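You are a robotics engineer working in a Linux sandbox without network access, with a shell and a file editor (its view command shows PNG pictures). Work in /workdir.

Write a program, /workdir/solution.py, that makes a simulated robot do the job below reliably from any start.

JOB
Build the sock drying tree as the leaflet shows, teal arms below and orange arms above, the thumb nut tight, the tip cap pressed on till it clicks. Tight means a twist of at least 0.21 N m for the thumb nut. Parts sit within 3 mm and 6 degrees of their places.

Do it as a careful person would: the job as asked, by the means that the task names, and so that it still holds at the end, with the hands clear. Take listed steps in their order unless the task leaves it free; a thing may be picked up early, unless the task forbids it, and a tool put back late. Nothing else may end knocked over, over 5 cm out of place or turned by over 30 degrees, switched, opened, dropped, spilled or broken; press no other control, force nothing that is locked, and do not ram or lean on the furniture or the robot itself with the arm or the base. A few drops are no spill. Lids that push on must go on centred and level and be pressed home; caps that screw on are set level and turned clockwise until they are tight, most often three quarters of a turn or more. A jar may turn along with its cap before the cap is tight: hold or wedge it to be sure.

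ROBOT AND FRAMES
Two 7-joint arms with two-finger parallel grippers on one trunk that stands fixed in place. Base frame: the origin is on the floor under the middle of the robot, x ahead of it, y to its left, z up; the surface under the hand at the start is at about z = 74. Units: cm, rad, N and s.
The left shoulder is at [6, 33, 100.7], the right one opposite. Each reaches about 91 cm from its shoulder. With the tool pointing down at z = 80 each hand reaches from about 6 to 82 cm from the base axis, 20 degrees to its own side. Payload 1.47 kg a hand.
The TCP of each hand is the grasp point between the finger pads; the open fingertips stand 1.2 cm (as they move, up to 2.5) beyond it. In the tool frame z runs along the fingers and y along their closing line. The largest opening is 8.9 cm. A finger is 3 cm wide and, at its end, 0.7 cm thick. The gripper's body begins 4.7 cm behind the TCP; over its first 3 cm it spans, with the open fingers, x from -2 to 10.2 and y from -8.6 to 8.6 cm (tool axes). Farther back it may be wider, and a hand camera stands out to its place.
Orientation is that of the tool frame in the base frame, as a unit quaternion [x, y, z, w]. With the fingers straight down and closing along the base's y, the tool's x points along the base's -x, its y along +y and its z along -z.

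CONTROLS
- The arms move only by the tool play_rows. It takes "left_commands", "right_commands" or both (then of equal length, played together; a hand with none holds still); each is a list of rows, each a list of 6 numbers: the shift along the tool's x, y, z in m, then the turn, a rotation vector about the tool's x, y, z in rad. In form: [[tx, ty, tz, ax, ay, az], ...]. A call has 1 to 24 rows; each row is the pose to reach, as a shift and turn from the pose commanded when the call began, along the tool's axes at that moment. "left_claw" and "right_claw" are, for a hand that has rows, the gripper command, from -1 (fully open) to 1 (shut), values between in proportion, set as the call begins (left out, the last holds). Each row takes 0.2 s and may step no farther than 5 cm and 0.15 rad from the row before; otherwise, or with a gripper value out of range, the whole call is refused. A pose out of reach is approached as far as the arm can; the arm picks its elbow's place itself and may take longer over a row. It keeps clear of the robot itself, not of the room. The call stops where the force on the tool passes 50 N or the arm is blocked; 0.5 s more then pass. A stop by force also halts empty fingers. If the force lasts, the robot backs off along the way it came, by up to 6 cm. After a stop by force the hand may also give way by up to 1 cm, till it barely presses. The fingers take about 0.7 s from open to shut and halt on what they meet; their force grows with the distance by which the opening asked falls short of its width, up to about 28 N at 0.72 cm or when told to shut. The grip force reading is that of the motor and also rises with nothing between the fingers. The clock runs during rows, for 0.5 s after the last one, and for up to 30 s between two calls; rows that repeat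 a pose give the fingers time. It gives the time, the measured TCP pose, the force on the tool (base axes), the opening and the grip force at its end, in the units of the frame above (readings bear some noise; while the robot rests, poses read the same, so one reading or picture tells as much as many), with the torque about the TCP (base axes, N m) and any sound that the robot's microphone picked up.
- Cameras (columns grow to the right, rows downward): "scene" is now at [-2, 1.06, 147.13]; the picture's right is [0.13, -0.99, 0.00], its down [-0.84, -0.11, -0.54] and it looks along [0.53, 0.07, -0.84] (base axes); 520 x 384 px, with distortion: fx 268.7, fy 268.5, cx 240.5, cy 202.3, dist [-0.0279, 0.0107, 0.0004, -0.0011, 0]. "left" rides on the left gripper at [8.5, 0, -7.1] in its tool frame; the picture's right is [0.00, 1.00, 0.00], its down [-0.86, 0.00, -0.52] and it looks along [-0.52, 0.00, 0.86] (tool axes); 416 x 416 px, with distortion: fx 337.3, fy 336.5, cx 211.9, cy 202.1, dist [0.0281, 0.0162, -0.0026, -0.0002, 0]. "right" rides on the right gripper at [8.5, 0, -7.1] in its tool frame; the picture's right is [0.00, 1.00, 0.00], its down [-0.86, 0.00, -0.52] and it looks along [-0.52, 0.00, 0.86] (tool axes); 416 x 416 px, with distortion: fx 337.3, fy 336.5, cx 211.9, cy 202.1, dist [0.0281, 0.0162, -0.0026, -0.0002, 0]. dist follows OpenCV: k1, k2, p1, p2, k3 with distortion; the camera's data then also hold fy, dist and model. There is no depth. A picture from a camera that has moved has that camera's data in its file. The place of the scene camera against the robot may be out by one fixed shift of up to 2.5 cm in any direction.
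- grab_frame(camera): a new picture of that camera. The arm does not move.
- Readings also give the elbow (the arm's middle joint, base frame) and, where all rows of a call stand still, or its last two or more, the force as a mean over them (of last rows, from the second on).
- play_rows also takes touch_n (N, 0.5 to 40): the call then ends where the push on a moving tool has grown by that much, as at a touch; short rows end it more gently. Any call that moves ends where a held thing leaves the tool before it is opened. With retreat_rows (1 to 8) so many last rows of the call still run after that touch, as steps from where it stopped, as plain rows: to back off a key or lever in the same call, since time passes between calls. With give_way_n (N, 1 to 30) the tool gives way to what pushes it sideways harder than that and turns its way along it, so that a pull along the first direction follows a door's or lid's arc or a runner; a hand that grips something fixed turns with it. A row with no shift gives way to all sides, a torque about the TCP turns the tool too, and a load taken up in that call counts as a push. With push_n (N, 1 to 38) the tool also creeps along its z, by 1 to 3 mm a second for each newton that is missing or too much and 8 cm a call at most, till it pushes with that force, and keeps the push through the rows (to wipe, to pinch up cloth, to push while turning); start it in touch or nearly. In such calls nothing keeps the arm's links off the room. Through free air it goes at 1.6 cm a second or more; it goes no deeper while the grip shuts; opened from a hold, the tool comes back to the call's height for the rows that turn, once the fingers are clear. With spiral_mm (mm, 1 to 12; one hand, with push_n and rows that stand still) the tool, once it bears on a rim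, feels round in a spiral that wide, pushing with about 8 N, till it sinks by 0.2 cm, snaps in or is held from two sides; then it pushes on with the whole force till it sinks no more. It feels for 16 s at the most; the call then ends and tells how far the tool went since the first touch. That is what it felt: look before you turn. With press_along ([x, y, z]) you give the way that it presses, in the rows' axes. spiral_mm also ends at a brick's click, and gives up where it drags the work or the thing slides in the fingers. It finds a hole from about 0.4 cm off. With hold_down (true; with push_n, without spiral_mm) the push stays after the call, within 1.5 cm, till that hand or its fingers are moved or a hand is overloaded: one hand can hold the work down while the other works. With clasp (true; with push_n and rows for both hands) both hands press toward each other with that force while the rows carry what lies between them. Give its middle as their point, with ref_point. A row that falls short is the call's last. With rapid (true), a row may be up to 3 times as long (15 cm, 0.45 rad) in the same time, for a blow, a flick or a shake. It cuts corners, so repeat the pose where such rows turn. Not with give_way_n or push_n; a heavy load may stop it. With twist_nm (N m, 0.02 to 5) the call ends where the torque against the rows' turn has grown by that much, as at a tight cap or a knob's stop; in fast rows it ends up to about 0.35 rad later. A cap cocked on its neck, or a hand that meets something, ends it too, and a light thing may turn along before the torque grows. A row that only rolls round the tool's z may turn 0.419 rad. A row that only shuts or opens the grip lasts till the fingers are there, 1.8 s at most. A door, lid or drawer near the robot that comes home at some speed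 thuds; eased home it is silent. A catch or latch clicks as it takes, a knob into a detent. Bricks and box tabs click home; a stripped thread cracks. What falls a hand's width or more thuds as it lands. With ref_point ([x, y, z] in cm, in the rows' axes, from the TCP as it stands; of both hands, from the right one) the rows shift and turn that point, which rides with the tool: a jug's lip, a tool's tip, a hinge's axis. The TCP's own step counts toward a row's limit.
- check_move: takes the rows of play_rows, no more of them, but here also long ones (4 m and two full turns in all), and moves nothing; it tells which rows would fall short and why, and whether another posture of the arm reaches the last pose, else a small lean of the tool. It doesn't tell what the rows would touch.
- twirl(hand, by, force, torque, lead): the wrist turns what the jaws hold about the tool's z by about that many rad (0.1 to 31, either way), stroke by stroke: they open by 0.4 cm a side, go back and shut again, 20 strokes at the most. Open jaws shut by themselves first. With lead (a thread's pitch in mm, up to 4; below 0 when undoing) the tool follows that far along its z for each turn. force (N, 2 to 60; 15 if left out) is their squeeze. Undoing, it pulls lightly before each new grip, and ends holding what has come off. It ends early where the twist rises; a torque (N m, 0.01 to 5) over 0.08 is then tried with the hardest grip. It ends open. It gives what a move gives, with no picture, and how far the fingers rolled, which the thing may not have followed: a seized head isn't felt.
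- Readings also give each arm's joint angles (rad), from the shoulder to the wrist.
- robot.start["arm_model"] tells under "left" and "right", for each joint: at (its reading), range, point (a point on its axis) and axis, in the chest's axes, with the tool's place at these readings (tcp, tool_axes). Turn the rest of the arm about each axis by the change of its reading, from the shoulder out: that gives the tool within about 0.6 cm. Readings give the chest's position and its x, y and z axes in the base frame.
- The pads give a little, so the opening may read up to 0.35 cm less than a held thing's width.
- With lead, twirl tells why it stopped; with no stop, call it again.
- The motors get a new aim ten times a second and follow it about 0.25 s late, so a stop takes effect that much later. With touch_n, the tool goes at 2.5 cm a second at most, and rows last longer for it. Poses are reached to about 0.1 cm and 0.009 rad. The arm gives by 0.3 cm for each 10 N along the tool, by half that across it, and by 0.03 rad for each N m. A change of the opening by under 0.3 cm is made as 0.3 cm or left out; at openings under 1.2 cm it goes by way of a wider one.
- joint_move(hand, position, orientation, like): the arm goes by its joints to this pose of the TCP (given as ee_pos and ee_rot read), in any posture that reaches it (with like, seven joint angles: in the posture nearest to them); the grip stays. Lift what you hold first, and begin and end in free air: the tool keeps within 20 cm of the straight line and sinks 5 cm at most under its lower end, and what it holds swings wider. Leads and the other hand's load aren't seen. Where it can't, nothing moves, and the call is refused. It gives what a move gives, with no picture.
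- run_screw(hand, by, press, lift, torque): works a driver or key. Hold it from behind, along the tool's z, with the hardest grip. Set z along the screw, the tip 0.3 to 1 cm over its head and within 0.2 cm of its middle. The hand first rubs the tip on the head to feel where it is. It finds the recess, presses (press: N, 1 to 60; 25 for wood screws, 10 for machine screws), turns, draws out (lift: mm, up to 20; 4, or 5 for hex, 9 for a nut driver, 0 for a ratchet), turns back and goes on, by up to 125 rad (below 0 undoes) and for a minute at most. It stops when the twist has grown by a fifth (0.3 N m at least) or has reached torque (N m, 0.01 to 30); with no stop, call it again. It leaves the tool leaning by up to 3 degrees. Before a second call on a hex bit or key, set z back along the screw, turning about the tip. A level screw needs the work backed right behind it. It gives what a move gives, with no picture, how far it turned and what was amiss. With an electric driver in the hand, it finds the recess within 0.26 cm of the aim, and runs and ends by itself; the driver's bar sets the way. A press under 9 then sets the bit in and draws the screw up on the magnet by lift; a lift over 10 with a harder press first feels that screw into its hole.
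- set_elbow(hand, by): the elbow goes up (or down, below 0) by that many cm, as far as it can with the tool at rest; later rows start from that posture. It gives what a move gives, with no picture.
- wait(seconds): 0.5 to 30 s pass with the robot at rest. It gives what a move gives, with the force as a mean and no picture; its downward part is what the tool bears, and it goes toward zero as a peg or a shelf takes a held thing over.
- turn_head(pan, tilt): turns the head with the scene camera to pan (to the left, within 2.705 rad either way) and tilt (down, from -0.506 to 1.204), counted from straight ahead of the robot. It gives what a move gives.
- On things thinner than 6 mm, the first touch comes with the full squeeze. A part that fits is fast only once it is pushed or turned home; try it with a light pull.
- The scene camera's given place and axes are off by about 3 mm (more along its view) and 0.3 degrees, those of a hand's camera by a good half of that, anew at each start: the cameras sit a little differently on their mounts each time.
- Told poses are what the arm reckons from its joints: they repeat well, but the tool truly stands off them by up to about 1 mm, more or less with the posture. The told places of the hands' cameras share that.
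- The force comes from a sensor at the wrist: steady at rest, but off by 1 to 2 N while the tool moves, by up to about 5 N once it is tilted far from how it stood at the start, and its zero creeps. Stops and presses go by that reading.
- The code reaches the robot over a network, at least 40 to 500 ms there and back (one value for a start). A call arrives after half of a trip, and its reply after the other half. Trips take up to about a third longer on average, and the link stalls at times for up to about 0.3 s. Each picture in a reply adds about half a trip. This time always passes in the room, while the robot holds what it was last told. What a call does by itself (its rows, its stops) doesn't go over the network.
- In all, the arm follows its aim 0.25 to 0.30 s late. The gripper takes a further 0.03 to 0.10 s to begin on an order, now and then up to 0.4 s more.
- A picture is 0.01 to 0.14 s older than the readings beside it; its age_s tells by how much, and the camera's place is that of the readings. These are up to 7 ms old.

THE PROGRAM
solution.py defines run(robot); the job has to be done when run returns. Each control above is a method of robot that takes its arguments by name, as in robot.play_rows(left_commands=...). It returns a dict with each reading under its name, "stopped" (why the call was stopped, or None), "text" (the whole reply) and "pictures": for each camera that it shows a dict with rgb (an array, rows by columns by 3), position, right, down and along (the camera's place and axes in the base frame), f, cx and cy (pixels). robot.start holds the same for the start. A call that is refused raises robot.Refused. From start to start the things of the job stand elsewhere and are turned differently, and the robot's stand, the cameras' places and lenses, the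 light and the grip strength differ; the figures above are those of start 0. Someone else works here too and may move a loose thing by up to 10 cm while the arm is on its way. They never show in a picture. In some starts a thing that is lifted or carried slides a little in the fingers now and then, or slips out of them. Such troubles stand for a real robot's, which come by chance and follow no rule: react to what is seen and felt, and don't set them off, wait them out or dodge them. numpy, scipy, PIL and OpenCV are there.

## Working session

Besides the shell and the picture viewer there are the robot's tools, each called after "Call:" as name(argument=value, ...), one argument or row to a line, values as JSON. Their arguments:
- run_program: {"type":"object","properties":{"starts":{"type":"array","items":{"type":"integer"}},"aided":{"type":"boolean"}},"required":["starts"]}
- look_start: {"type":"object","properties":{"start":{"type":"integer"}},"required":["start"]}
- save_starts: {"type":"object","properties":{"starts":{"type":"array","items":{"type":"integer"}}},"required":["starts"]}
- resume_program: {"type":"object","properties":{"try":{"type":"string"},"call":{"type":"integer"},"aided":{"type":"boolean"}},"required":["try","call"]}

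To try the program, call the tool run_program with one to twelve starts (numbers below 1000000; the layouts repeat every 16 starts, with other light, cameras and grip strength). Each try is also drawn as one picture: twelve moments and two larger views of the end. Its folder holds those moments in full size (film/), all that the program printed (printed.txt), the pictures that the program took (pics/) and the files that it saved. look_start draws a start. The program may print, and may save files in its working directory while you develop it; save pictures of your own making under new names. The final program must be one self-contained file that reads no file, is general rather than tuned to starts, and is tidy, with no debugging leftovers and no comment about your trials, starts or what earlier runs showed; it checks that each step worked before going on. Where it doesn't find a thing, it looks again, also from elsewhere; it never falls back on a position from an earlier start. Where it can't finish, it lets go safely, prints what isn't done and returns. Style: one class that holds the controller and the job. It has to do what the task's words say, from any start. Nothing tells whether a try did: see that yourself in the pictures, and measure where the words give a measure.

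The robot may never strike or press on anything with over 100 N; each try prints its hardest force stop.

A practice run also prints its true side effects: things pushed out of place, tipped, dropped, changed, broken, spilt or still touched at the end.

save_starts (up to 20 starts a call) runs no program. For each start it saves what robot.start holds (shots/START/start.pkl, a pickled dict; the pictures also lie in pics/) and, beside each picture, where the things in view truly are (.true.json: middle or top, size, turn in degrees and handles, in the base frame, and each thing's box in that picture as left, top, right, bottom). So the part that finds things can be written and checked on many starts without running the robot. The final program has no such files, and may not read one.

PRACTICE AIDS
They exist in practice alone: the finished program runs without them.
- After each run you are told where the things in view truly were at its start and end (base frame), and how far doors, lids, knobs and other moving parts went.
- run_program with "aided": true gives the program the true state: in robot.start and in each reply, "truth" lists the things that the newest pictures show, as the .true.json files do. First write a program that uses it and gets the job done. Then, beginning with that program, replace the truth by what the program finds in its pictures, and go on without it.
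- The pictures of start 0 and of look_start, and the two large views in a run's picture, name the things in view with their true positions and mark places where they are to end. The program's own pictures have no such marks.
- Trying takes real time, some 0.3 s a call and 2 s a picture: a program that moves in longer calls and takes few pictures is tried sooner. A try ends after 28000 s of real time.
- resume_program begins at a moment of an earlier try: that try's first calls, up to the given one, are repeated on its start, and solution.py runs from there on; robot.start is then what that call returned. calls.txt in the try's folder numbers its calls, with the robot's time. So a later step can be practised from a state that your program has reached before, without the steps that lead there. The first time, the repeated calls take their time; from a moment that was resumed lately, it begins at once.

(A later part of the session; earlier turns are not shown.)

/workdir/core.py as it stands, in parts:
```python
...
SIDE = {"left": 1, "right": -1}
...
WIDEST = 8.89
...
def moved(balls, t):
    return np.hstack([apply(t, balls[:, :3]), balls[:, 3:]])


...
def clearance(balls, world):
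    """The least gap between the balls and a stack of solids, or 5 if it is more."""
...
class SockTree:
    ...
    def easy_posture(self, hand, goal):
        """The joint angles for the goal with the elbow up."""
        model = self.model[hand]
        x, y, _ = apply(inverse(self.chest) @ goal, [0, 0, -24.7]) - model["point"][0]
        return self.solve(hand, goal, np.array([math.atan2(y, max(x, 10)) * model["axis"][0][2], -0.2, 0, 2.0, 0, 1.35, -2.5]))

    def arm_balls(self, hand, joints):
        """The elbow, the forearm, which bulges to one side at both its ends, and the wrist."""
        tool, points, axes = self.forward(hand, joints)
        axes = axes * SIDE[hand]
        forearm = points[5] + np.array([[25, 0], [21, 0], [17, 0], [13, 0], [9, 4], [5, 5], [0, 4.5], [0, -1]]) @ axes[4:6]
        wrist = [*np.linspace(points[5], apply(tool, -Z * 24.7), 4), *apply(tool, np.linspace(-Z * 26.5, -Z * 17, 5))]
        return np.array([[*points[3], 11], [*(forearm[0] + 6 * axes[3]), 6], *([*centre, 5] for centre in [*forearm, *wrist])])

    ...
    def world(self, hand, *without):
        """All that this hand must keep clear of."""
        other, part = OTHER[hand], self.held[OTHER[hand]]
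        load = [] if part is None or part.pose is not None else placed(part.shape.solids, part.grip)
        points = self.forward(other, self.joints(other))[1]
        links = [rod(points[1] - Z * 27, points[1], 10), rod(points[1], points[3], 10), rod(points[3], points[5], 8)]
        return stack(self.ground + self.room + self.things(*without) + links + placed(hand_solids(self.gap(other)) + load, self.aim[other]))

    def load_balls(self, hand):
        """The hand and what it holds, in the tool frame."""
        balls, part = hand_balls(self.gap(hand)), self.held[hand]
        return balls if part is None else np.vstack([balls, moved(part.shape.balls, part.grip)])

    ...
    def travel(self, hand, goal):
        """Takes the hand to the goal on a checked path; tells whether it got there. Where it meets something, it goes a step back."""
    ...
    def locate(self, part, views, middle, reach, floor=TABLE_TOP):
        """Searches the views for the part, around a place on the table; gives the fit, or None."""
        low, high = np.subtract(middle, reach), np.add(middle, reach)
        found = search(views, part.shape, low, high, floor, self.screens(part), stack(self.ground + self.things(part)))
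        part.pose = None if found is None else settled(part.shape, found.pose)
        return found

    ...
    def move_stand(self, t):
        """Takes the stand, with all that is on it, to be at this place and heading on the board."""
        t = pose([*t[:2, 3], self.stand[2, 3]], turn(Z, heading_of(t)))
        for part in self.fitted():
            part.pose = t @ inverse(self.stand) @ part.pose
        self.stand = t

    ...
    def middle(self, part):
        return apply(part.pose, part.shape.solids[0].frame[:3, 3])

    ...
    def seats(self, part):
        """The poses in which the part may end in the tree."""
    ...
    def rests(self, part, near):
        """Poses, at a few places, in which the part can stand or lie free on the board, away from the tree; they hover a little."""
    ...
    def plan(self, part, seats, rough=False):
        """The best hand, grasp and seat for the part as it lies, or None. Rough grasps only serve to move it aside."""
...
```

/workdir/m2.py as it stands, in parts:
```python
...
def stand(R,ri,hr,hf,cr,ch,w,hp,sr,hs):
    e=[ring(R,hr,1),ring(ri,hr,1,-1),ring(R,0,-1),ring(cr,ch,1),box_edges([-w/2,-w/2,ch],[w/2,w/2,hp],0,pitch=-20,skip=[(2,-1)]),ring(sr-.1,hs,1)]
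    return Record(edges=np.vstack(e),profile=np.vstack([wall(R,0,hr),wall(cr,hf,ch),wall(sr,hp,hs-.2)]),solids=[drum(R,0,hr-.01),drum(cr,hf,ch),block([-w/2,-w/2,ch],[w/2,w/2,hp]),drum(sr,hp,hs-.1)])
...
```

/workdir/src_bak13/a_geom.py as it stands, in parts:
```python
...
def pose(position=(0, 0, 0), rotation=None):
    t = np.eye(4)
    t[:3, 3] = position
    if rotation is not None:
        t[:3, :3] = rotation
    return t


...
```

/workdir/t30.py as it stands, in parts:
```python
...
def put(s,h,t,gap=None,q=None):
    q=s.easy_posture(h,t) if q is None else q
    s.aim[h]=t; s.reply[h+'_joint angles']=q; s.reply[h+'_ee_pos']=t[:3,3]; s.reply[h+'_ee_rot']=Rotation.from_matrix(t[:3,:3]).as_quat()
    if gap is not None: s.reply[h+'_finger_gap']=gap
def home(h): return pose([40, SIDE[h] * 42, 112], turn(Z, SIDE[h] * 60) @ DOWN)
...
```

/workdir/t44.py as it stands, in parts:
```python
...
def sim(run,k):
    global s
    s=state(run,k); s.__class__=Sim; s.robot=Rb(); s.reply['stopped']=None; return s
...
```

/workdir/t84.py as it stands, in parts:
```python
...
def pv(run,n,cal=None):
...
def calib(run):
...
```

```bash
cd /workdir && sed -n '1,/def add_close_views/p' src/e_job.py; sed -n '/def take/,/def holds/p' src/e_job.py; sed -n '/def set_aside/,$p' src/e_job.py; cat t44.py
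```

```text
    # ---------------------------------------------------------------- grasping

    def fitted(self):
        return [part for part in self.parts if part.fitted]

    def middle(self, part):
        return apply(part.pose, part.shape.solids[0].frame[:3, 3])

    def height(self, balls):
        """How far the balls stand over the board and the table."""
        return clearance(balls, stack(self.ground[:2]))

    def seats(self, part):
        """The poses in which the part may end in the tree."""
        level = self.stand @ pose(Z * LEVELS[len(self.fitted())])
        if part.shape.kind == "arm":
            sockets = [level @ socket @ pose(-Z * 0.8) for socket in SHAPES[part.shape.colour + " hub"].sockets]
            return [t for t in sockets if all(np.linalg.norm(t[:3, 3] - other.pose[:3, 3]) > 1 for other in self.fitted())]
        step = 90 if part.shape.kind == "hub" else 15
        return [level @ pose(Z * part.shape.height / 2, turn(Z, a)) for a in range(0, 360, step)]

    def rests(self, part, near):
        """Poses, at a few places, in which the part can stand or lie free on the board, away from the tree; they hover a little."""
        obstacles, board, found = stack(self.ground[2:] + self.things(part)), self.ground[1], []
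        for roll in {"arm": (0, 90, -90, 180), "spacer": (0, 90), "cap": (0, 90, 180)}.get(part.shape.kind, (0,)):
            lay, options = spin(X, roll) @ inverse(part.shape.solids[0].frame), []
            balls, hover = moved(part.shape.balls, lay), 0.7 if roll == 90 and part.shape.kind == "cap" else 0.25
            lay = pose(Z * (hover - (balls[:, 2] - balls[:, 3]).min())) @ lay
            for x, y, heading in itertools.product(range(-12, 11, 2), range(-35, 36, 2), range(0, 360, 45)):
                spot = self.board @ pose([x, y, 0], turn(Z, heading))
                balls, place = moved(part.shape.balls, spot @ lay), spot[:3, 3]
                on_board = (np.abs(balls[:, :2] - board.frame[:2, 3]) < board.half[:2] - 1).all()
                if on_board and np.linalg.norm(balls[:, :2] - self.stand[:2, 3], axis=1).min() > 16 and (room := clearance(balls, obstacles)) > 0.8:
                    cramped = max(0, 32 - (place[0] - self.chest[0, 3])) + 2 * max(0, 24 - np.linalg.norm(place - self.stand[:3, 3]))
                    options.append(Record(cost=0.03 * np.linalg.norm(place - near) + 0.1 * cramped - min(3.5, room), place=place, pose=spot @ lay))
            options.sort(key=lambda option: option.cost)
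            options = [option for option in options if option.cost < options[0].cost + 1.5]
            for _ in range(4):
                found += [option.pose for option in options if np.linalg.norm(option.place - options[0].place) < 7][:8]
                options = [option for option in options if np.linalg.norm(option.place - options[0].place) >= 7]
        return found

    def on_pole(self, seat):
        return np.linalg.norm(seat[:2, 3] - self.stand[:2, 3]) < 1

    def entry(self, part, seat):
        """The part's pose just over its way in."""
        if self.on_pole(seat):
            return pose([*seat[:2, 3], self.stand[2, 3] + POLE_TOP + part.shape.height / 2 + 0.8], seat[:3, :3])
        return pose(Z * 2.0) @ seat

    def descent(self, part, seat):
        """How far the part slides down from its entry. A nut stops where its thread begins."""
        return (self.entry(part, seat) - seat)[2, 3] - THREAD_LENGTH * (part.shape.kind == "nut" and self.on_pole(seat))

    def lowest(self, tool, balls, world, travel):
        """How far the tool can go straight down, up to travel, before the hand comes too close to something."""
        for depth in np.arange(0.3, travel + 0.3, 0.3):
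            if clearance(moved(balls, pose(-Z * min(depth, travel)) @ tool), world) < 0.3:
                return depth - 0.3
        return travel

    def arm_depth(self, hand, travel):
        """How far the hand can go straight down from here, up to travel, before the wrist or the arm comes too close to something."""
        world, joints = stack(self.ground + self.things()), self.joints(hand)
        least = min(2, 0.5 * clearance(self.arm_balls(hand, joints), world) - 0.1)
        for depth in np.arange(1, travel + 1):
            joints = self.solve(hand, pose(-Z * min(depth, travel)) @ self.aim[hand], joints)
            if joints is None:
                break
            if clearance(self.arm_balls(hand, joints), world) < min(least, 0.2 * depth):
                return depth - 1
        return travel

    def way_in(self, hand, part, grasp, seats, world):
        """The cost of the seat that is easiest to fill with this grasp and that seat, or None."""
        balls, options = hand_balls(grasp.width + 1.0), []
        ways = [np.linalg.norm((seat - (self.aim[hand] if part.pose is None else part.pose))[:2, 3]) for seat in seats]
        for k in np.argsort(ways):
            seat, detour = seats[k], 0.03 * (ways[k] - min(ways))
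            if any(cost < detour for cost, _ in options):
                break
            tool, needed = self.entry(part, seat) @ grasp.tool, min(self.descent(part, seat), LEAD_IN)
            room = clearance(moved(balls, tool), world)
            if room > 0.6:
                room = min(clearance(moved(balls, pose(-Z * depth) @ tool), world) for depth in np.linspace(0, needed, 8))
            if room < 0.3 or self.lowest(tool, balls, world, needed) < needed:
                continue
            posture = self.easy_posture(hand, tool)
            if posture is not None and self.solve(hand, pose(Z * 2) @ tool, posture) is not None:
                arm, shifts = self.arm_balls(hand, posture), [-Z * needed, -Z * needed - 5 * tool[:3, 2]]
                if clearance(np.vstack([arm, *(moved(arm[2:], pose(shift)) for shift in shifts)]), world) > 1:
                    camera_below, upside_down = max(0, -tool[2, 0] - 0.5), seat[2, 2] < -0.7
                    options.append((detour + strain(posture) + 2 * max(0, 1.1 - room) + 3 * camera_below + 8 * upside_down, seat))
        return min(options, key=lambda option: option[0], default=None)

    def plan(self, part, seats, rough=False):
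        """The best hand, grasp and seat for the part as it lies, or None. Rough grasps only serve to move it aside."""
        hands = sorted(SIDE, key=lambda hand: -SIDE[hand] * part.pose[1, 3])
        world, obstacles = stack(self.ground + self.room + self.things(part)), stack(self.ground[2:] + self.things(part))
        sunk = np.clip(-self.height(moved(part.shape.balls, part.pose)), 0, 0.4)
        resting = pose(Z * sunk) @ part.pose
        body, options = stack(placed(part.shape.solids[:1], resting)), []
        for flip, grasp in holds_on(part):
            tool = resting @ flip @ grasp.tool
            if tool[2, 2] < -0.2 and (rough or not grasp.rough):
                cost = grasp.cost + 3 * (1 + tool[2, 2])
                options += [(cost + 1.5 * k + staleness(part, hand, tool), hand, flip, grasp, tool) for k, hand in enumerate(hands)]
        best = None
        for cost, hand, flip, grasp, tool in sorted(options, key=lambda option: option[0]):
            if best is not None and cost > best.cost:
                break
            if clearance(moved(hand_balls(grasp.width), tool), world) < 0.1 or clearance(moved(hand_balls(grasp.width + 0.6), tool), body) < 0.1:
                continue
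            for spare in (1.8, 1.0):
                balls = hand_balls(grasp.width + spare)
                if min(clearance(moved(balls, tool @ pose(-Z * back)), world) for back in (0, 1, 2, 3.5, 5)) > 0.1:
                    break
            else:
                continue
            room = min(clearance(moved(balls, tool @ pose(-Z * back)), obstacles) for back in (0, 1, 2, 3.5, 5))
            cost += 2 * max(0, 1 - room) + 8 * max(0, 0.35 - room) + 1.8 - spare
            posture = self.easy_posture(hand, tool)
            if best is not None and cost > best.cost or posture is None or self.easy_posture(hand, tool @ pose(-Z * 5)) is None:
                continue
            if clearance(self.arm_balls(hand, posture), world) < 1:
                continue
            way = self.way_in(hand, part, grasp, seats, world)
            if way is not None and (best is None or cost + way[0] + strain(posture) < best.cost + 0.3):
                best = Record(cost=cost + way[0] + strain(posture) - 0.3, hand=hand, flip=flip, grasp=grasp,
                              gap=grasp.width + spare, seat=way[1])
        return best

    def add_close_views(self, views, shape, t, swing):
    def take(self, part, plan):
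        self.held[plan.hand], part.grip, part.grasp, part.pose = part, inverse(plan.grasp.tool), plan.grasp, None

    def headroom(self, hand, part):
        """How far to lift the part that the hand has shut on: off the pole, or as long as nothing is in the way."""
        if self.on_pole(part.pose):
            return self.entry(part, part.pose)[2, 3] - part.pose[2, 3]
        world, fingers, body = self.world(hand, part), moved(hand_balls(self.gap(hand)), self.aim[hand]), moved(part.shape.balls, part.pose)
        lift, room = 0.5, -math.inf
        while lift < 4.5:
            higher = pose(Z * (lift + 0.5))
            before, room = room, clearance(moved(body, higher), world)
            if clearance(moved(fingers, higher), world) < 0.3 or room < min(1.0, before - 0.1):
                break
            lift += 0.5
        return lift

    def pick(self, part, plan, views):
        """Takes the part and lifts it; tells whether the hand now holds it."""
        hand = plan.hand
        part.pose = part.pose @ plan.flip
        part.misses.append((hand, part.pose @ plan.grasp.tool))
        self.note("pick", name=part.name, hand=hand, at=self.middle(part), grasp=plan.grasp.tool[:3, 3], tilt=round(math.degrees(math.acos(-plan.grasp.tool[2, 2]))), cost=plan.cost)
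        self.park(OTHER[hand])
        if not self.grab(part, plan, [view for view in views if view.hand == hand]):
            return False
        lift = self.headroom(hand, part)
        self.take(part, plan)
        self.shift(hand, Z * lift, 1.0)
        return self.holds(hand)

    def holds(self, hand):
    def set_aside(self, part, views):
        """Moves the part to a free spot on the board; tells whether there was a way to take it."""
        plan = self.plan(part, self.rests(part, self.middle(part)), rough=True)
        if plan is not None and self.pick(part, plan, views):
            self.put_down(plan.hand)
        return plan is not None

    def fetch(self, part, views):
        """Gets the part into a hand in a way that lets it be fitted, and gives the plan for that.

        If there is no such way yet, it moves the part or its neighbour to where there may be one, and gives None.
        """
        plan = self.plan(part, self.seats(part))
        if plan is not None:
            return plan if self.pick(part, plan, views) else None
        self.note("no plan", name=part.name, at=self.middle(part), axis=part.pose[:3, 2])
        first = self.plan(part, self.rests(part, self.middle(part)), rough=True)
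        if first is None:
            part.misses += [(None, None)] * 2
            self.make_room(part)
        elif self.pick(part, first, views):
            plan = self.hand_over(first.hand) if part.shape.kind == "arm" else None
            if self.holds(first.hand):
                self.put_down(first.hand)
        return plan
from t30 import *
class Sim(SockTree):
    def route(s,h,g): return next(s.routes(h,s.aim[h],s.joints(h),g),None)
    def play(s,h,poses,gap=None,**o):
        for t in poses:
            q=s.solve(h,t,s.joints(h))
            if q is None: print('short'); return False
            put(s,h,t,gap,q)
        return True
    def note(s,tag,**k): print('  ',tag,k)
class Rb:
    Refused=KeyError
    def joint_move(_,hand,position,like,orientation):
        put(s,hand,pose(position,Rotation.from_quat(orientation).as_matrix()),None,np.array(like)); print('  joint_move',np.array(like)); return s.reply
def sim(run,k):
    global s
    s=state(run,k); s.__class__=Sim; s.robot=Rb(); s.reply['stopped']=None; return s
if __name__=='__main__':
  s=sim('032_start54',15); print(np.array(s.model['right']['range']).T)
  for h in SIDE: put(s,h,home(h),WIDEST)
  for n in range(132,137):
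    v=loadview(f'runs/032_start54/{n}_right.pkl'); s.reply['right_finger_gap']=WIDEST if n>133 else 3
    print(n,v.tool[:3,3],v.tool[:3,2],s.travel('right',v.tool),s.joints('right'),s.easy_posture('right',v.tool))
  t=time.time(); print(s.travel('right',home('right')),time.time()-t,s.joints('right'))
  print(clearance(moved(s.load_balls('right'),s.aim['right']),s.world('right')))
  for n in range(137,149):
    v=loadview(glob.glob(f'runs/032_start54/{n}_*.pkl')[0]); print(n,v.hand,v.tool[:3,3],v.tool[:3,2])
```

```bash
cd /workdir && cat src/c_motion.py
```

```text
class SockTree:
    """The controller of both arms and the job that they do."""

    def __init__(self, robot):
        self.robot = robot
        self.reply = robot.start
        self.model = robot.start["arm_model"]
        self.chest = pose(robot.start["chest position"], np.array(robot.start["chest axes"]).T)
        self.aim = {hand: self.tool(hand) for hand in SIDE}
        self.mount = {hand: inverse(self.tool(hand)) @ make_view(robot.start["pictures"][hand]).told for hand in SIDE}
        self.mount_error = {hand: np.eye(4) for hand in SIDE}
        self.held = {hand: None for hand in SIDE}
        self.white = {}
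        self.ground = [block([-80, -120, 60], [150, 120, BOARD_TOP + POLE_TOP + 0.5])]
        self.trunk = [s for hand in SIDE for s in placed([drum(9, -40, 11)], self.chest @ pose(self.model[hand]["point"][0]))]
        self.trunk += placed([drum(8, -40, 55)], self.chest @ pose(-X * 5))
        self.room, self.leaflet = self.trunk, []
        self.board = self.stand = None
        self.parts = [Record(name=name, shape=SHAPES[name], pose=None, seat=None, seen=False, fitted=False, misses=[]) for name in STEPS]
        self.clicks, self.twist_borne = 0, 0.0
        self.random = np.random.default_rng(0)

    # ---------------------------------------------------------------- readings

    def tool(self, hand):
        return pose(self.reply[hand + "_ee_pos"], Rotation.from_quat(self.reply[hand + "_ee_rot"]).as_matrix())

    def joints(self, hand):
        return np.array(self.reply[hand + "_joint angles"])

    def gap(self, hand):
        return self.reply[hand + "_finger_gap"]

    def force(self, hand):
        return np.array(self.reply[hand + "_contact_force"])

    # -------------------------------------------------------------- kinematics

    def forward(self, hand, joints):
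        """The tool's pose at these joint angles, and a point and the axis of each joint."""
        model, t, points, axes = self.model[hand], self.chest, [], []
        for point, axis, change in zip(np.array(model["point"]), np.array(model["axis"]), joints - model["at"]):
            points.append(apply(t, point))
            axes.append(t[:3, :3] @ axis)
            rotation = cv2.Rodrigues(axis * change)[0]
            t = t @ pose(point - rotation @ point, rotation)
        return t @ pose(model["tcp"], np.array(model["tool_axes"]).T), np.array(points), np.array(axes)

    def solve(self, hand, goal, joints):
        """The joint angles for the goal that are come to from these, or None if it is out of reach."""
        ends = np.array(self.model[hand]["range"]).T
        low, high = ends + [[0.12], [-0.12]]
        low[3], high[3] = 0.55, 2.7
        low, high, joints = np.where(joints < low, ends[0] - 0.02, low), np.where(joints > high, ends[1] + 0.02, high), joints.copy()
        for _ in range(40):
            t, points, axes = self.forward(hand, joints)
            error = (step_between(t, goal).reshape(2, 3) @ t[:3, :3].T).ravel() / [30, 30, 30, 1, 1, 1]
            if np.linalg.norm(error) < 0.003:
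                joints[6] = (joints[6] + math.pi) % (2 * math.pi) - math.pi
                return joints if low[6] < joints[6] < high[6] else None
            jacobian = np.vstack([np.cross(axes, t[:3, 3] - points).T / 30, axes.T])
            roll = error[3:] @ axes[6]
            if abs(roll) > 0.5:
                joints[6] += roll
                continue
            change = jacobian.T @ np.linalg.solve(jacobian @ jacobian.T + 0.002 * np.eye(6), error)
            joints += change / max(1, np.abs(change).max() / 0.25)
            joints[:6] = joints[:6].clip(low[:6], high[:6])
        return None

    def easy_posture(self, hand, goal):
        """The joint angles for the goal with the elbow up."""
        model = self.model[hand]
        x, y, _ = apply(inverse(self.chest) @ goal, [0, 0, -24.7]) - model["point"][0]
        return self.solve(hand, goal, np.array([math.atan2(y, max(x, 10)) * model["axis"][0][2], -0.2, 0, 2.0, 0, 1.35, -2.5]))

    def arm_balls(self, hand, joints):
        """The elbow, the forearm, which bulges to one side at both its ends, and the wrist."""
        tool, points, axes = self.forward(hand, joints)
        axes = axes * SIDE[hand]
        forearm = points[5] + np.array([[25, 0], [21, 0], [17, 0], [13, 0], [9, 4], [5, 5], [0, 4.5], [0, -1]]) @ axes[4:6]
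        wrist = [*np.linspace(points[5], apply(tool, -Z * 24.7), 4), *apply(tool, np.linspace(-Z * 26.5, -Z * 17, 5))]
        return np.array([[*points[3], 11], [*(forearm[0] + 6 * axes[3]), 6], *([*centre, 5] for centre in [*forearm, *wrist])])

    # ---------------------------------------------------------------- planning

    def things(self, *without):
        """The solids of the stand, the leaflet and the parts, wherever they are."""
        solids = ([] if self.stand is None else placed(STAND.solids, self.stand)) + self.leaflet
        for part in self.parts:
            if part.pose is not None and not any(part is other for other in without):
                solids += placed(part.shape.solids, part.pose)
        return solids

    def screens(self, part):
        """All that may hide the part in a picture or be taken for it. The tray's floor is taken only for grey and white."""
        return self.things(part)[0 if part.shape.colour in ("grey", "white") else 1:]

    def world(self, hand, *without):
        """All that this hand must keep clear of."""
        other, part = OTHER[hand], self.held[OTHER[hand]]
        load = [] if part is None or part.pose is not None else placed(part.shape.solids, part.grip)
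        points = self.forward(other, self.joints(other))[1]
        links = [rod(points[1] - Z * 27, points[1], 10), rod(points[1], points[3], 10), rod(points[3], points[5], 8)]
        return stack(self.ground + self.room + self.things(*without) + links + placed(hand_solids(self.gap(other)) + load, self.aim[other]))

    def load_balls(self, hand):
        """The hand and what it holds, in the tool frame."""
        balls, part = hand_balls(self.gap(hand)), self.held[hand]
        return balls if part is None else np.vstack([balls, moved(part.shape.balls, part.grip)])

    def sweep(self, hand, start, end):
        """The tool's poses on the way between two postures, close enough for one row each."""
        count = 1
        while True:
            poses = [self.forward(hand, q)[0] for q in np.linspace(start, end, count + 1)]
            worst = max(max(distance / 3.5, angle / 7.2) for distance, angle in map(apart, poses, poses[1:]))
            if worst <= 1:
                return poses[1:]
            count = math.ceil(count * worst)

    def detours(self, hand, start, goal):
        """Lists of poses to go by, the simplest first."""
        shoulder = self.forward(hand, self.joints(hand))[1][0]

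        def over(t, z, inward):
            position = t[:3, 3] + unit((shoulder - t[:3, 3]) * [1, 1, 0]) * inward
            return pose([*position[:2], max(z, position[2])], t[:3, :3])

        yield []
        for z, inward in itertools.product((92, 100, 106, 112), (0, 8)):
            yield from ([over(start, z, inward)], [over(goal, z, inward)], [over(start, z, inward), over(goal, z, inward)])
        for back in (6, 12):
            near = [t @ pose(-Z * back) for t in (start, goal)]
            yield [near[0], *(over(t, 108, 0) for t in near), near[1]]
        for distance, heading in itertools.product((4, 9, 14), range(0, 360, 30)):
            near = pose(turn(Z, heading) @ X * distance) @ start
            yield [near, over(near, 108, 0), over(goal, 108, 0)]
        for _ in range(60):
            near = [pose(self.random.uniform([-8, -8, 0], [8, 8, 8])) @ t @ pose(-Z * self.random.uniform(0, 8)) for t in (start, goal)]
            high = [over(t, self.random.uniform(100, 116), self.random.uniform(0, 15)) for t in near]
            yield [near[0], *high, near[1]]

    def routes(self, hand, start, posture, goal):
        """Lists of poses that lead the hand and its load through free air from the start, with the arm in this posture, to the goal."""
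        world, load = self.world(hand), self.load_balls(hand)
        ends = [(t[:3, 3], clearance(moved(load, t), world)) for t in (start, goal)]
        if ends[1][1] < 0.2 or self.solve(hand, goal, posture) is None and self.easy_posture(hand, goal) is None:
            return

        def free(t, spare):
            margin = min(spare, *(gap - 0.3 + 0.15 * np.linalg.norm(t[:3, 3] - end) for end, gap in ends))
            return clearance(moved(load, t), world) > margin

        for spare, stops in itertools.product((1.5, 0.6), self.detours(hand, start, goal)):
            joints, path = posture, []
            for stop in [*stops, goal]:
                target = self.solve(hand, stop, joints)
                if target is None:
                    break
                poses = self.sweep(hand, joints, target)
                if not all(free(t, spare) for t in poses):
                    break
                joints, path = target, path + poses + [stop]
            else:
                postures = self.drift(hand, path, posture)
                if len(postures) > len(path) and self.arm_clear(hand, postures, world):
                    yield path

    def route(self, hand, goal):
        """The simplest route on which the robot itself finds that the arm gets through, or None."""
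        for path in itertools.islice(self.routes(hand, self.aim[hand], self.joints(hand), goal), 6):
            steps = [step_between(self.aim[hand], t) for t in path[::-math.ceil(len(path) / 24)][::-1]]
            try:
                verdict = self.robot.check_move(**{hand + "_commands": as_rows(steps)})["text"]
            except self.robot.Refused:
                self.note("check refused", at=goal[:3, 3])
                continue
            if "short" not in verdict:
                return path
            self.note("out of reach", at=goal[:3, 3], rows=len(steps), text=verdict)
        return None

    def drift(self, hand, path, joints=None):
        """The arm's posture now, or the one given, and those that it drifts to as it follows the path, as far as it reaches."""
        postures = [self.joints(hand) if joints is None else joints]
        for t in path:
            joints = self.solve(hand, t, postures[-1])
            if joints is None:
                break
            postures.append(joints)
        return postures

    def arm_clear(self, hand, postures, world):
        """Tells whether the arm stays clear, or comes clear, as it goes through these postures."""
        least = clearance(self.arm_balls(hand, postures[0]), world) - 0.3
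        return all(clearance(self.arm_balls(hand, q), world) > min(0, least + 0.25 * k) for k, q in enumerate(postures))

    # ------------------------------------------------------------------ motion

    def send(self, hand, steps, gap=None, **options):
        """Plays steps from the hand's aim as one call; tells whether the tool got to the last one."""
        call = {hand + "_commands": as_rows(steps), **options}
        if gap is not None:
            call[hand + "_claw"] = float(np.clip(1 - 2 * gap / WIDEST, -1, 1))
        self.reply = self.robot.play_rows(**call)
        self.clicks += sum(line.startswith("heard") and ("snap" in line or "click" in line) for line in self.reply["text"].splitlines())
        goal = self.aim[hand] @ step_pose(steps[-1])
        distance, angle = apart(self.tool(hand), goal)
        in_step = not self.reply["stopped"] and "push_n" not in options and distance < 0.17 and angle < 1
        self.aim[hand] = goal if in_step else self.tool(hand)
        return not self.reply["stopped"] and distance < 0.4 and angle < 2

    def play(self, hand, poses, gap=None, **options):
        """Moves the tool through the poses; tells whether it got to the last one."""
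        return all(self.send(hand, [step_between(self.aim[hand], t) for t in poses[first:first + 22]], gap, **options)
                   for first in range(0, len(poses), 22))

    def roll(self, hand, angle, pitch=0.0, **options):
        """Turns the tool about its own axis, along a thread of this pitch."""
        count = max(1, math.ceil(abs(angle) / 0.4))
        return self.send(hand, [[0, 0, pitch * a / (2 * math.pi), 0, 0, a] for a in np.linspace(0, angle, count + 1)[1:]], **options)

    def trim(self, hand, goal):
        """Goes to the goal, and makes up for what the readings say is missing."""
        if not self.line(hand, goal):
            return False
        error = goal[:3, 3] - self.tool(hand)[:3, 3]
        return np.abs(error[:2]).max() < 0.055 or self.shift(hand, error)

    def line(self, hand, goal, pace=3.0, **options):
        return self.play(hand, straight(self.aim[hand], goal, pace), **options)

    def shift(self, hand, offset, pace=3.0, **options):
        return self.line(hand, pose(offset) @ self.aim[hand], pace, **options)

    def set_gap(self, hand, gap):
        if abs(self.gap(hand) - gap) > 0.3 or gap == 0:
            self.play(hand, [self.aim[hand]] * 3, gap)

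    def follow(self, hand, path, may_relax=False):
        """Plays the path, feeling its way where there is little room, for as long as the arm's true posture allows; tells whether it got to the end.

        A twisted upper arm may swing the elbow either way. So it goes toward such a posture by short pieces, and breaks off to untwist if it may.
        """
        world, load, path = self.world(hand), self.load_balls(hand), [self.aim[hand], *path]

        def room(t):
            return clearance(moved(load, t), world)

        path = [t for a, b in zip(path, path[1:]) for t in straight(a, b, max(1, 2.4 * min(room(a), room(b))))]
        while path:
            twisted = any(abs(posture[2]) > 1 for posture in self.drift(hand, path))
            if twisted and may_relax and abs(self.joints(hand)[2]) > 0.5 and self.relax(hand):
                return False
            tight, poses = next(itertools.groupby(path[:5 if twisted else 22], lambda t: room(t) < 1))
            piece = list(poses)
            path = path[len(piece):]
            if not self.play(hand, piece, **({"touch_n": 7} if tight else {})) or not self.arm_clear(hand, self.drift(hand, path), world):
                self.note("follow ended", left=len(path), joints=self.joints(hand), tight=tight, why=self.reply["stopped"], at=self.tool(hand)[:3, 3])
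                return False
        return True

    def travel(self, hand, goal):
        """Takes the hand to the goal on a checked path; tells whether it got there. Where it meets something, it goes a step back."""
        for attempt in range(5):
            path = self.route(hand, goal)
            if path is None and self.relax(hand):
                path = self.route(hand, goal)
            if path is None and self.come_near(hand, goal):
                path = self.route(hand, goal)
            if path is None:
                return False
            trail = [self.aim[hand], *path]
            if self.follow(hand, path, may_relax=attempt < 2):
                return True
            if self.reply["stopped"] or np.linalg.norm(self.force(hand)) > 12:
                self.line(hand, trail[np.argmin([sum(apart(self.aim[hand], t)) for t in path])], 1.0)
                return False
        return False

    def come_near(self, hand, goal):
        """Goes to a place high over the goal from which the arm in its easy posture gets there; tells whether it did."""
        for roll in (50, -50):
            stage = pose(Z * max(0, 112 - goal[2, 3])) @ goal @ spin(Z, roll)
            posture = self.easy_posture(hand, stage)
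            if posture is not None and any(self.routes(hand, stage, posture, goal)) and (path := self.route(hand, stage)):
                self.note("come near", at=goal[:3, 3])
                if not self.follow(hand, path):
                    return False
                self.relax(hand)
                return True
        return False

    def relax(self, hand):
        """Brings the elbow back to its easy place if there is room for it; tells whether it did."""
        t = self.aim[hand]
        posture = self.easy_posture(hand, t)
        if posture is None or not 0.2 < np.abs(posture - self.joints(hand)).max() < 3:
            return False
        world, load = self.world(hand), self.load_balls(hand)
        least = min(2, clearance(self.arm_balls(hand, self.joints(hand)), world) - 0.3)
        for q in np.linspace(self.joints(hand), posture, 12):
            if clearance(moved(load, self.forward(hand, q)[0]), world) < 2 or clearance(self.arm_balls(hand, q), world) < least:
                return False
        try:
            self.reply = self.robot.joint_move(hand=hand, position=t[:3, 3].tolist(), like=posture.tolist(),
                                               orientation=Rotation.from_matrix(t[:3, :3]).as_quat().tolist())
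        except self.robot.Refused:
            return False
        return True

    def park(self, hand):
        """Takes the hand out of the way, farther out if the other arm is near, and if need be by way of a high place where its elbow has room to swing."""
        world, load = self.world(hand), self.load_balls(hand)
        homes = [pose([x, SIDE[hand] * y, 112], turn(Z, SIDE[hand] * 60) @ DOWN) for x, y in ((40, 42), (37, 49), (36, 55))]
        homes.sort(key=lambda home: -min(3, clearance(moved(load, home), world)))
        for _ in range(4):
            if any(apart(self.aim[hand], home)[0] < 1 or self.travel(hand, home) for home in homes):
                break
            x, y, z, heading = self.random.uniform([32, 0, 114, 10], [44, 30, 122, 110])
            self.travel(hand, pose([x, SIDE[hand] * y, z], turn(Z, SIDE[hand] * heading) @ DOWN))
            self.note("unstick", hand=hand, joints=self.joints(hand), at=self.tool(hand)[:3, 3])
        self.relax(hand)

    # ----------------------------------------------------------------- looking

    def look(self, camera):
        """A picture, which knows where the fingers and what they hold are in the way."""
        view = make_view(self.robot.grab_frame(camera=camera)["pictures"][camera])
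        if camera in SIDE:
            view.hand, view.tool = camera, view.told @ inverse(self.mount[camera])
            view.frame = view.told @ self.mount_error[camera]
            view.fingers = placed([block(np.subtract(low, 0.08), np.add(high, 0.08)) for low, high in finger_boxes(self.gap(camera))], view.tool)
            if self.held[camera] is not None:
                view.load = placed(self.held[camera].shape.solids, view.tool @ self.held[camera].grip)
            if camera in self.white:
                sort_colours(view, self.white[camera])
        return view

    def viewpoint(self, hand, target, distance, heading, slant, aside=8.0):
        """The tool pose at which the camera sees the target from this heading, slanting from straight down."""
        sight = turn(Z, heading) @ turn(Y, -slant)
        camera = pose(target + sight @ Z * distance, sight @ turn(Y, -aside) @ np.array([Y, X, -Z]).T)
        return camera @ inverse(self.mount[hand])
```

```bash
cd /workdir && cat t30.py | head -20; grep -n "thumb nut" runs/052_start218/log.txt | cut -c1-200; sed -n '/^def round_grasps/,/^def /p;/^def holds_on/,/^def /p;/^def staleness/,/^def /p;/^def strain/,/^def /p' src/a_geom.py; grep -n "^def \|^[A-Z_, ]* =" src/a_geom.py | cut -c1-110 | cut -d: -f2- | tr '\n' ';'; cat > t96.py <<'E'
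import t44
from t44 import *
from t84 import *
run='055_start138'; cal=calib(run)
s=sim('052_start218',14); nut=s.parts[-2]; print(s.stand[:3,3],cal['stand'][:3,3],nut.pose[:3,3],nut.pose[:3,2])
for ns in ((695,700),(695,700,705,709),(720,724),(737,740),(750,753),(766,769)):
    vs=[pv(run,n,cal) for n in ns]
    f=s.locate(nut,vs,np.array([22.9,0]),12)
    p=s.plan(nut,s.seats(nut)); r=s.plan(nut,s.rests(nut,s.middle(nut)),rough=True)
    print(ns,f.sure,nut.pose[:3,3],nut.pose[:3,2],[(q.hand,round(q.cost,1),(nut.pose@q.flip@q.grasp.tool)[:3,2],q.grasp.rough) if q else None for q in (p,r)])
E
python3 t96.py
```

```text
from data import *
import sys,time
def state(run,k):
    _,d=pickle.load(open(f'runs/{run}/state_{k}.pk','rb')); s=SockTree.__new__(SockTree); s.__dict__.update(d)
    for p in s.parts: p.shape=SHAPES[p.name]
    return s
def put(s,h,t,gap=None,q=None):
    q=s.easy_posture(h,t) if q is None else q
    s.aim[h]=t; s.reply[h+'_joint angles']=q; s.reply[h+'_ee_pos']=t[:3,3]; s.reply[h+'_ee_rot']=Rotation.from_matrix(t[:3,:3]).as_quat()
    if gap is not None: s.reply[h+'_finger_gap']=gap
def home(h): return pose([40, SIDE[h] * 42, 112], turn(Z, SIDE[h] * 60) @ DOWN)
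if __name__=='__main__':
    s=state('029_start45',5)
    p=pickle.load(open(sorted(glob.glob('runs/029_start45/*.pkl'))[85],'rb'))
    T=[t for t in p['truth'] if 'teal clip' in t['name'] and t['centre'][2]<82][0]; print(T)
    part=[p for p in s.loose() if p.name=='teal arm'][0]; sh=part.shape
    part.pose=pose(T['centre'],turn(Z,T['yaw']))@pose([-(sh.length/2-.31),0,.94]); part.misses=[]
    print(s.middle(part),s.stand[:3,3])
    for h in SIDE: put(s,h,home(h),WIDEST)
    pl=s.plan(part,s.rests(part,s.middle(part)),rough=True); h=pl.hand
24: 505/94 pick name=thumb nut hand=left at=[22.94 0 75.43] grasp=[0.34 -0 2.19] tilt=30 cost=4.24
27: 554/96 put down name=thumb nut at=[45.88 38.18 75.77]
179: 1694/263 pick name=thumb nut hand=left at=[46.02 38.14 75.79] grasp=[0 0 2.07] tilt=0 cost=1.73
195:    thumb nut [39.75  3.11 97.42] yaw 75.0 tilt 0.7 | truth ([39.8, 3.1, 97.6], -165.0, 0)
271:   thumb nut [-0.09 -0.01 97.6 ] 161.0 0
def strain(posture):
    """A cost that grows as the wrist nears the end of its roll and as the arm stretches."""
    return 0.1 * abs(posture[6]) + 3 * max(0, abs(posture[6]) - 2.4) + 0.5 * max(0, 1.2 - posture[3])


def handy(hand, heading):
def staleness(part, hand, tool):
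    """A cost that grows with each earlier try at the part by this hand, the more so the more alike it was."""
    differences = [apart(tool, tried) for used, tried in part.misses if used == hand]
    return sum(0.3 + 0.5 * (distance < 0.6) + 0.6 * (angle < 25) for distance, angle in differences)


def grasps(shape):
def holds_on(part):
    """Pairs of a turn under which the part looks the same and a grasp on the part so turned."""
    ways = grasps(part.shape)
    if part.shape.kind == "cap" and part.pose[2, 2] < -0.9:
        return itertools.product([spin(Z, a) for a in range(0, 360, 15)], [grasp for grasp in ways if abs(grasp.tool[0, 1]) > 0.99])
    return itertools.product([spin(X, a) for a in ([0] if part.shape.kind in ("arm", "cap") else [0, 180])], ways)
X, Y, Z = np.eye(3);DOWN = np.diag([-1.0, 1.0, -1.0]);SIDE = {"left": 1, "right": -1};OTHER = {"left": "right", "right": "left"};TABLE_TOP, BOARD_TOP = 74.0, 75.2;WIDEST = 8.89;def unit(v):;def turn(axis, degrees):;def pose(position=(0, 0, 0), rotation=None):;def spin(axis, degrees):;def heading_of(t):;def inverse(t):;def apply(t, points):;def step_pose(step):;def step_between(a, b):;def as_rows(steps):;def apart(a, b):;def sits_at(t, seat):;def straight(a, b, pace):;def block(low, high):;def drum(radius, bottom, top):;def placed(solids, t):;def rod(a, b, radius):;def balls_in(low, high, radius):;def moved(balls, t):;def stack(solids):;def clearance(balls, world):;def hidden(points, eye, solids):;def segment(p, q, a, b, bevel=0.0):;def ring(radius, z, up, side=1):;def box_edges(low, high, bevel=0.0, skip=None):;def square_rim(centre, width, degrees, up):;def wall(radius, bottom, top):;def turned_shape(kind, colour, radius, height, edges, profile=None):;def tube_shape(kind, colour, radius, bore, height):;def hub_shape(colour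, socket_turn):;def cap_shape():;def arm_shape(colour, length, clips):;def stand_shape():;def leaflet_shape():;def board_solids():;TRAY_FLOOR, SHOULDER, POLE_TOP = 1.0, 21.5, 24.35;LEAD_IN = POLE_TOP - SHOULDER + 1.8;WALLS = [block([-120, -100, -75], [90, -64, 120]), block([54, -100, -75], [90, 120, 120])];STAND, LEAFLET = stand_shape(), leaflet_shape();SHAPES = {;STEPS = ["long spacer", "teal hub", *["teal arm"] * 4, "lock disc", "short spacer",;LEVELS = [2.95, 10.45, *[12.1] * 4, 13.0, 13.6, 18.6, *[20.2] * 4, 21.15, 21.7, 23.45];THREAD_LENGTH, THREAD_PITCH = 0.7, 0.125;TIGHT = 0.21;NUT_GAP = 4.2;EARLY_DRAG, LATE_DRAG = 1.2, 0.5;HUB_PLAY = 3.2;INNER_SPOTS = [(4, 3, 4, 130, 35), (0, 0, 12, 85, 30), (-8, 5, 0, 40, 30)];OUTER_SPOTS = [(9, 14, 0, 180, 14), (7, 35, 0, 180, 14), (-3, 33, 0, 135, 14), (-7, 27, 0, 60, 14)];def fingertip(gap):;def knuckle(gap):;def finger_boxes(gap):;BODY = [([-2.1, -5, -6.65], [3.1, 5, -4.65], 1.0), ([-2.8, -5.1, -10.6], [3.5, 5.1, -5.7], 1.5), ([-3.9, -;BODY_BALLS = np.vstack([balls_in(*box) for box in BODY]);def hand_solids(gap):;def hand_balls(gap):;def strain(posture):;def handy(hand, heading):;def staleness(part, hand, tool):;def grasps(shape):;def holds_on(part):;[39.73  3.13 75.28] [39.81  3.26 75.18] [45.88 38.18 75.77] [ 0. -0.  1.]
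(695, 700) True [22.98 -0.06 75.46] [-0.62  0.01  0.78] [('right', np.float64(2.5), array([ 0.4 , -0.01, -0.92]), False), ('right', np.float64(4.2), array([ 0.15, -0.01, -0.99]), False)]
(695, 700, 705, 709) True [22.99 -0.06 75.46] [-0.62  0.01  0.79] [('right', np.float64(2.5), array([ 0.39, -0.01, -0.92]), False), ('right', np.float64(3.8), array([ 0.39, -0.01, -0.92]), False)]
(720, 724) True [22.95  0.04 75.39] [-0.62  0.    0.79] [('left', np.float64(4.2), array([ 0.14, -0.  , -0.99]), False), ('right', np.float64(5.7), array([ 0.14, -0.  , -0.99]), False)]
(737, 740) True [22.94 -0.06 75.45] [-0.62  0.01  0.79] [('right', np.float64(2.5), array([ 0.39, -0.01, -0.92]), False), ('right', np.float64(4.2), array([ 0.14, -0.  , -0.99]), False)]
(750, 753) True [22.94  0.06 75.37] [-0.62  0.    0.79] [('left', np.float64(4.2), array([ 0.14, -0.  , -0.99]), False), ('right', np.float64(5.8), array([ 0.14, -0.  , -0.99]), False)]
(766, 769) True [22.96 -0.08 75.49] [-0.61  0.01  0.79] [('right', np.float64(2.4), array([ 0.39, -0.01, -0.92]), False), ('right', np.float64(3.8), array([ 0.39, -0.01, -0.92]), False)]
```

```bash
cd /workdir && awk '{printf "%s:%s ", $1, substr($4,1,1)}' runs/055_start138/calls.txt | cut -c3100-; echo; cat > t97.py <<'E'
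import t44
from t44 import *
from t84 import *
run='055_start138'; cal=calib(run)
for ns in ((695,700),(720,724)):
  s=sim('052_start218',14); nut=s.parts[-2]; nut.misses=[]
  s.move_stand(cal['stand'])
  vs=[pv(run,n,cal) for n in ns]
  f=s.locate(nut,vs,np.array([22.9,0]),12)
  for k in range(4):
    for h in SIDE: put(s,h,home(h),WIDEST)
    p=s.plan(nut,s.seats(nut)); t=nut.pose@p.flip@p.grasp.tool; h=p.hand; s.reply[h+'_finger_gap']=p.gap
    nut.misses.append((h,t)); goal=t@pose(-Z*5)
    w=s.world(h); q=s.easy_posture(h,goal)
    print(ns,h,t[:3,2],t[:3,0],'hand',clearance(moved(s.load_balls(h),goal),w),'arm',clearance(s.arm_balls(h,q),w),clearance(s.arm_balls(h,s.easy_posture(h,t)),w),q,s.travel(h,goal))
E
python3 t97.py
```

```text
:p 536:c 537:p 538:p 539:g 540:p 541:p 542:p 543:c 544:p 545:c 546:p 547:p 548:g 549:p 550:p 551:g 552:p 553:p 554:p 555:p 556:p 557:p 558:p 559:g 560:c 561:j 562:c 563:p 564:p 565:g 566:c 567:p 568:g 569:c 570:p 571:j 572:p 573:c 574:p 575:p 576:p 577:p 578:p 579:p 580:c 581:p 582:g 583:c 584:p 585:g 586:c 587:p 588:g 589:c 590:p 591:g 592:p 593:c 594:p 595:g 596:p 597:p 598:p 599:c 600:p 601:g 602:p 603:p 604:p 605:p 606:p 607:p 608:g 609:c 610:p 611:g 612:c 613:j 614:c 615:p 616:p 617:g 618:c 619:p 620:p 621:j 622:p 623:p 624:c 625:p 626:g 627:c 628:p 629:g 630:c 631:p 632:p 633:j 634:p 635:p 636:c 637:p 638:p 639:j 640:c 641:p 642:g 643:c 644:p 645:p 646:g 647:j 648:c 649:p 650:p 651:g 652:c 653:p 654:p 655:g 656:c 657:p 658:p 659:j 660:p 661:p 662:c 663:p 664:p 665:p 666:g 667:c 668:p 669:g 670:c 671:p 672:p 673:j 674:p 675:p 676:c 677:p 678:p 679:j 680:c 681:p 682:g 683:c 684:p 685:g 686:c 687:p 688:p 689:j 690:p 691:p 692:c 693:p 694:g 695:c 696:p 697:g 698:c 699:p 700:p 701:j 702:p 703:p 704:c 705:p 706:p 707:j 708:c 709:p 710:g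 711:c 712:p 713:g 714:c 715:p 716:p 717:j 718:p 719:p 720:c 721:p 722:p 723:j 724:c 725:p 726:g 727:c 728:p 729:g 730:c 731:p 732:j 733:p 734:p 735:c 736:p 737:p 738:j 739:c 740:p 741:g 742:c 743:p 744:g 745:c 746:p 747:p 748:j 749:p 750:p 751:c 752:p 753:p 754:p 755:g 756:c 757:p 758:g 759:c 760:p 761:p 762:j 763:p 764:p 765:c 766:p 767:p 768:j 769:c 770:p 771:g 772:c 773:p 774:g 775:c 776:p 777:p 778:j 779:p 780:p 781:c 782:p 783:g 784:c 785:p 786:g 787:c 788:p 789:p 790:j 791:p 792:p 793:c 794:p 795:p 796:j 797:c 798:p 799:g 800:c 801:p 802:p 803:g 804:j 805:c 806:p 807:p 808:g 809:c 810:p 811:g 812:c 813:p 814:j 815:p 816:c 817:p 818:p 819:g 820:p 821:p 822:c 823:p 824:p 825:c 826:p 827:p 828:j 829:c 830:p 831:g 832:c 833:p 834:g 835:c 836:p 837:p 838:j 

(695, 700) right [ 0.4  -0.01 -0.92] [-0.92  0.   -0.4 ] hand 3.3833655216541114 arm 1.6643219793959023 3.637894511536942 [ 1.11 -0.11  0.21  2.68 -0.71  0.59 -1.22] False
(695, 700) right [ 0.4  -0.01 -0.92] [ 0.92 -0.    0.4 ] hand 3.7111767560327698 arm 1.6645100038601477 3.663492528106886 [ 1.11 -0.11  0.2   2.68 -0.72  0.59  1.92] False
(695, 700) left [ 0.4  -0.01 -0.92] [-0.92  0.   -0.4 ] hand 3.3833655216541114 arm 1.6555391059683142 3.637545647019973 [ 1.09 -0.12  0.22  2.7  -0.73  0.56 -1.22] False
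(695, 700) right [ 0.4  -0.01 -0.92] [-0.92  0.   -0.4 ] hand 3.3833655216541114 arm 1.6643219793959023 3.637894511536942 [ 1.11 -0.11  0.21  2.68 -0.71  0.59 -1.22] False
   come near {'at': array([21.21,  0.06, 82.08])}
  joint_move [ 1.21 -0.42  0.01  2.03 -0.13  1.48  0.35]
(720, 724) left [ 0.14 -0.   -0.99] [ 0.99 -0.    0.14] hand 1.8590403369038895 arm 5.0 4.024550247202816 [ 1.16 -0.11  0.03  2.66 -0.24  0.55  1.38] True
   come near {'at': array([21.21,  0.06, 82.08])}
  joint_move [ 1.21 -0.42  0.01  2.03 -0.13  1.48  0.35]
(720, 724) left [ 0.14 -0.   -0.99] [ 0.99 -0.    0.14] hand 1.8590403369038895 arm 5.0 4.024550247202816 [ 1.16 -0.11  0.03  2.66 -0.24  0.55  1.38] True
   come near {'at': array([21.21,  0.06, 82.08])}
  joint_move [ 1.22 -0.41  0.01  2.02 -0.13  1.49  0.36]
(720, 724) right [ 0.14 -0.   -0.99] [ 0.99 -0.    0.14] hand 1.8590403369038895 arm 5.0 4.048396256521023 [ 1.16 -0.11  0.03  2.66 -0.24  0.56  1.39] True
  joint_move [ 0.98 -0.43  0.01  2.43 -0.08  1.05 -1.96]
(720, 724) left [ 0.14 -0.   -0.99] [-0.99  0.   -0.14] hand 2.752041698036847 arm 5.0 4.024853621879686 [ 1.16 -0.11  0.03  2.66 -0.24  0.55 -1.76] True
```

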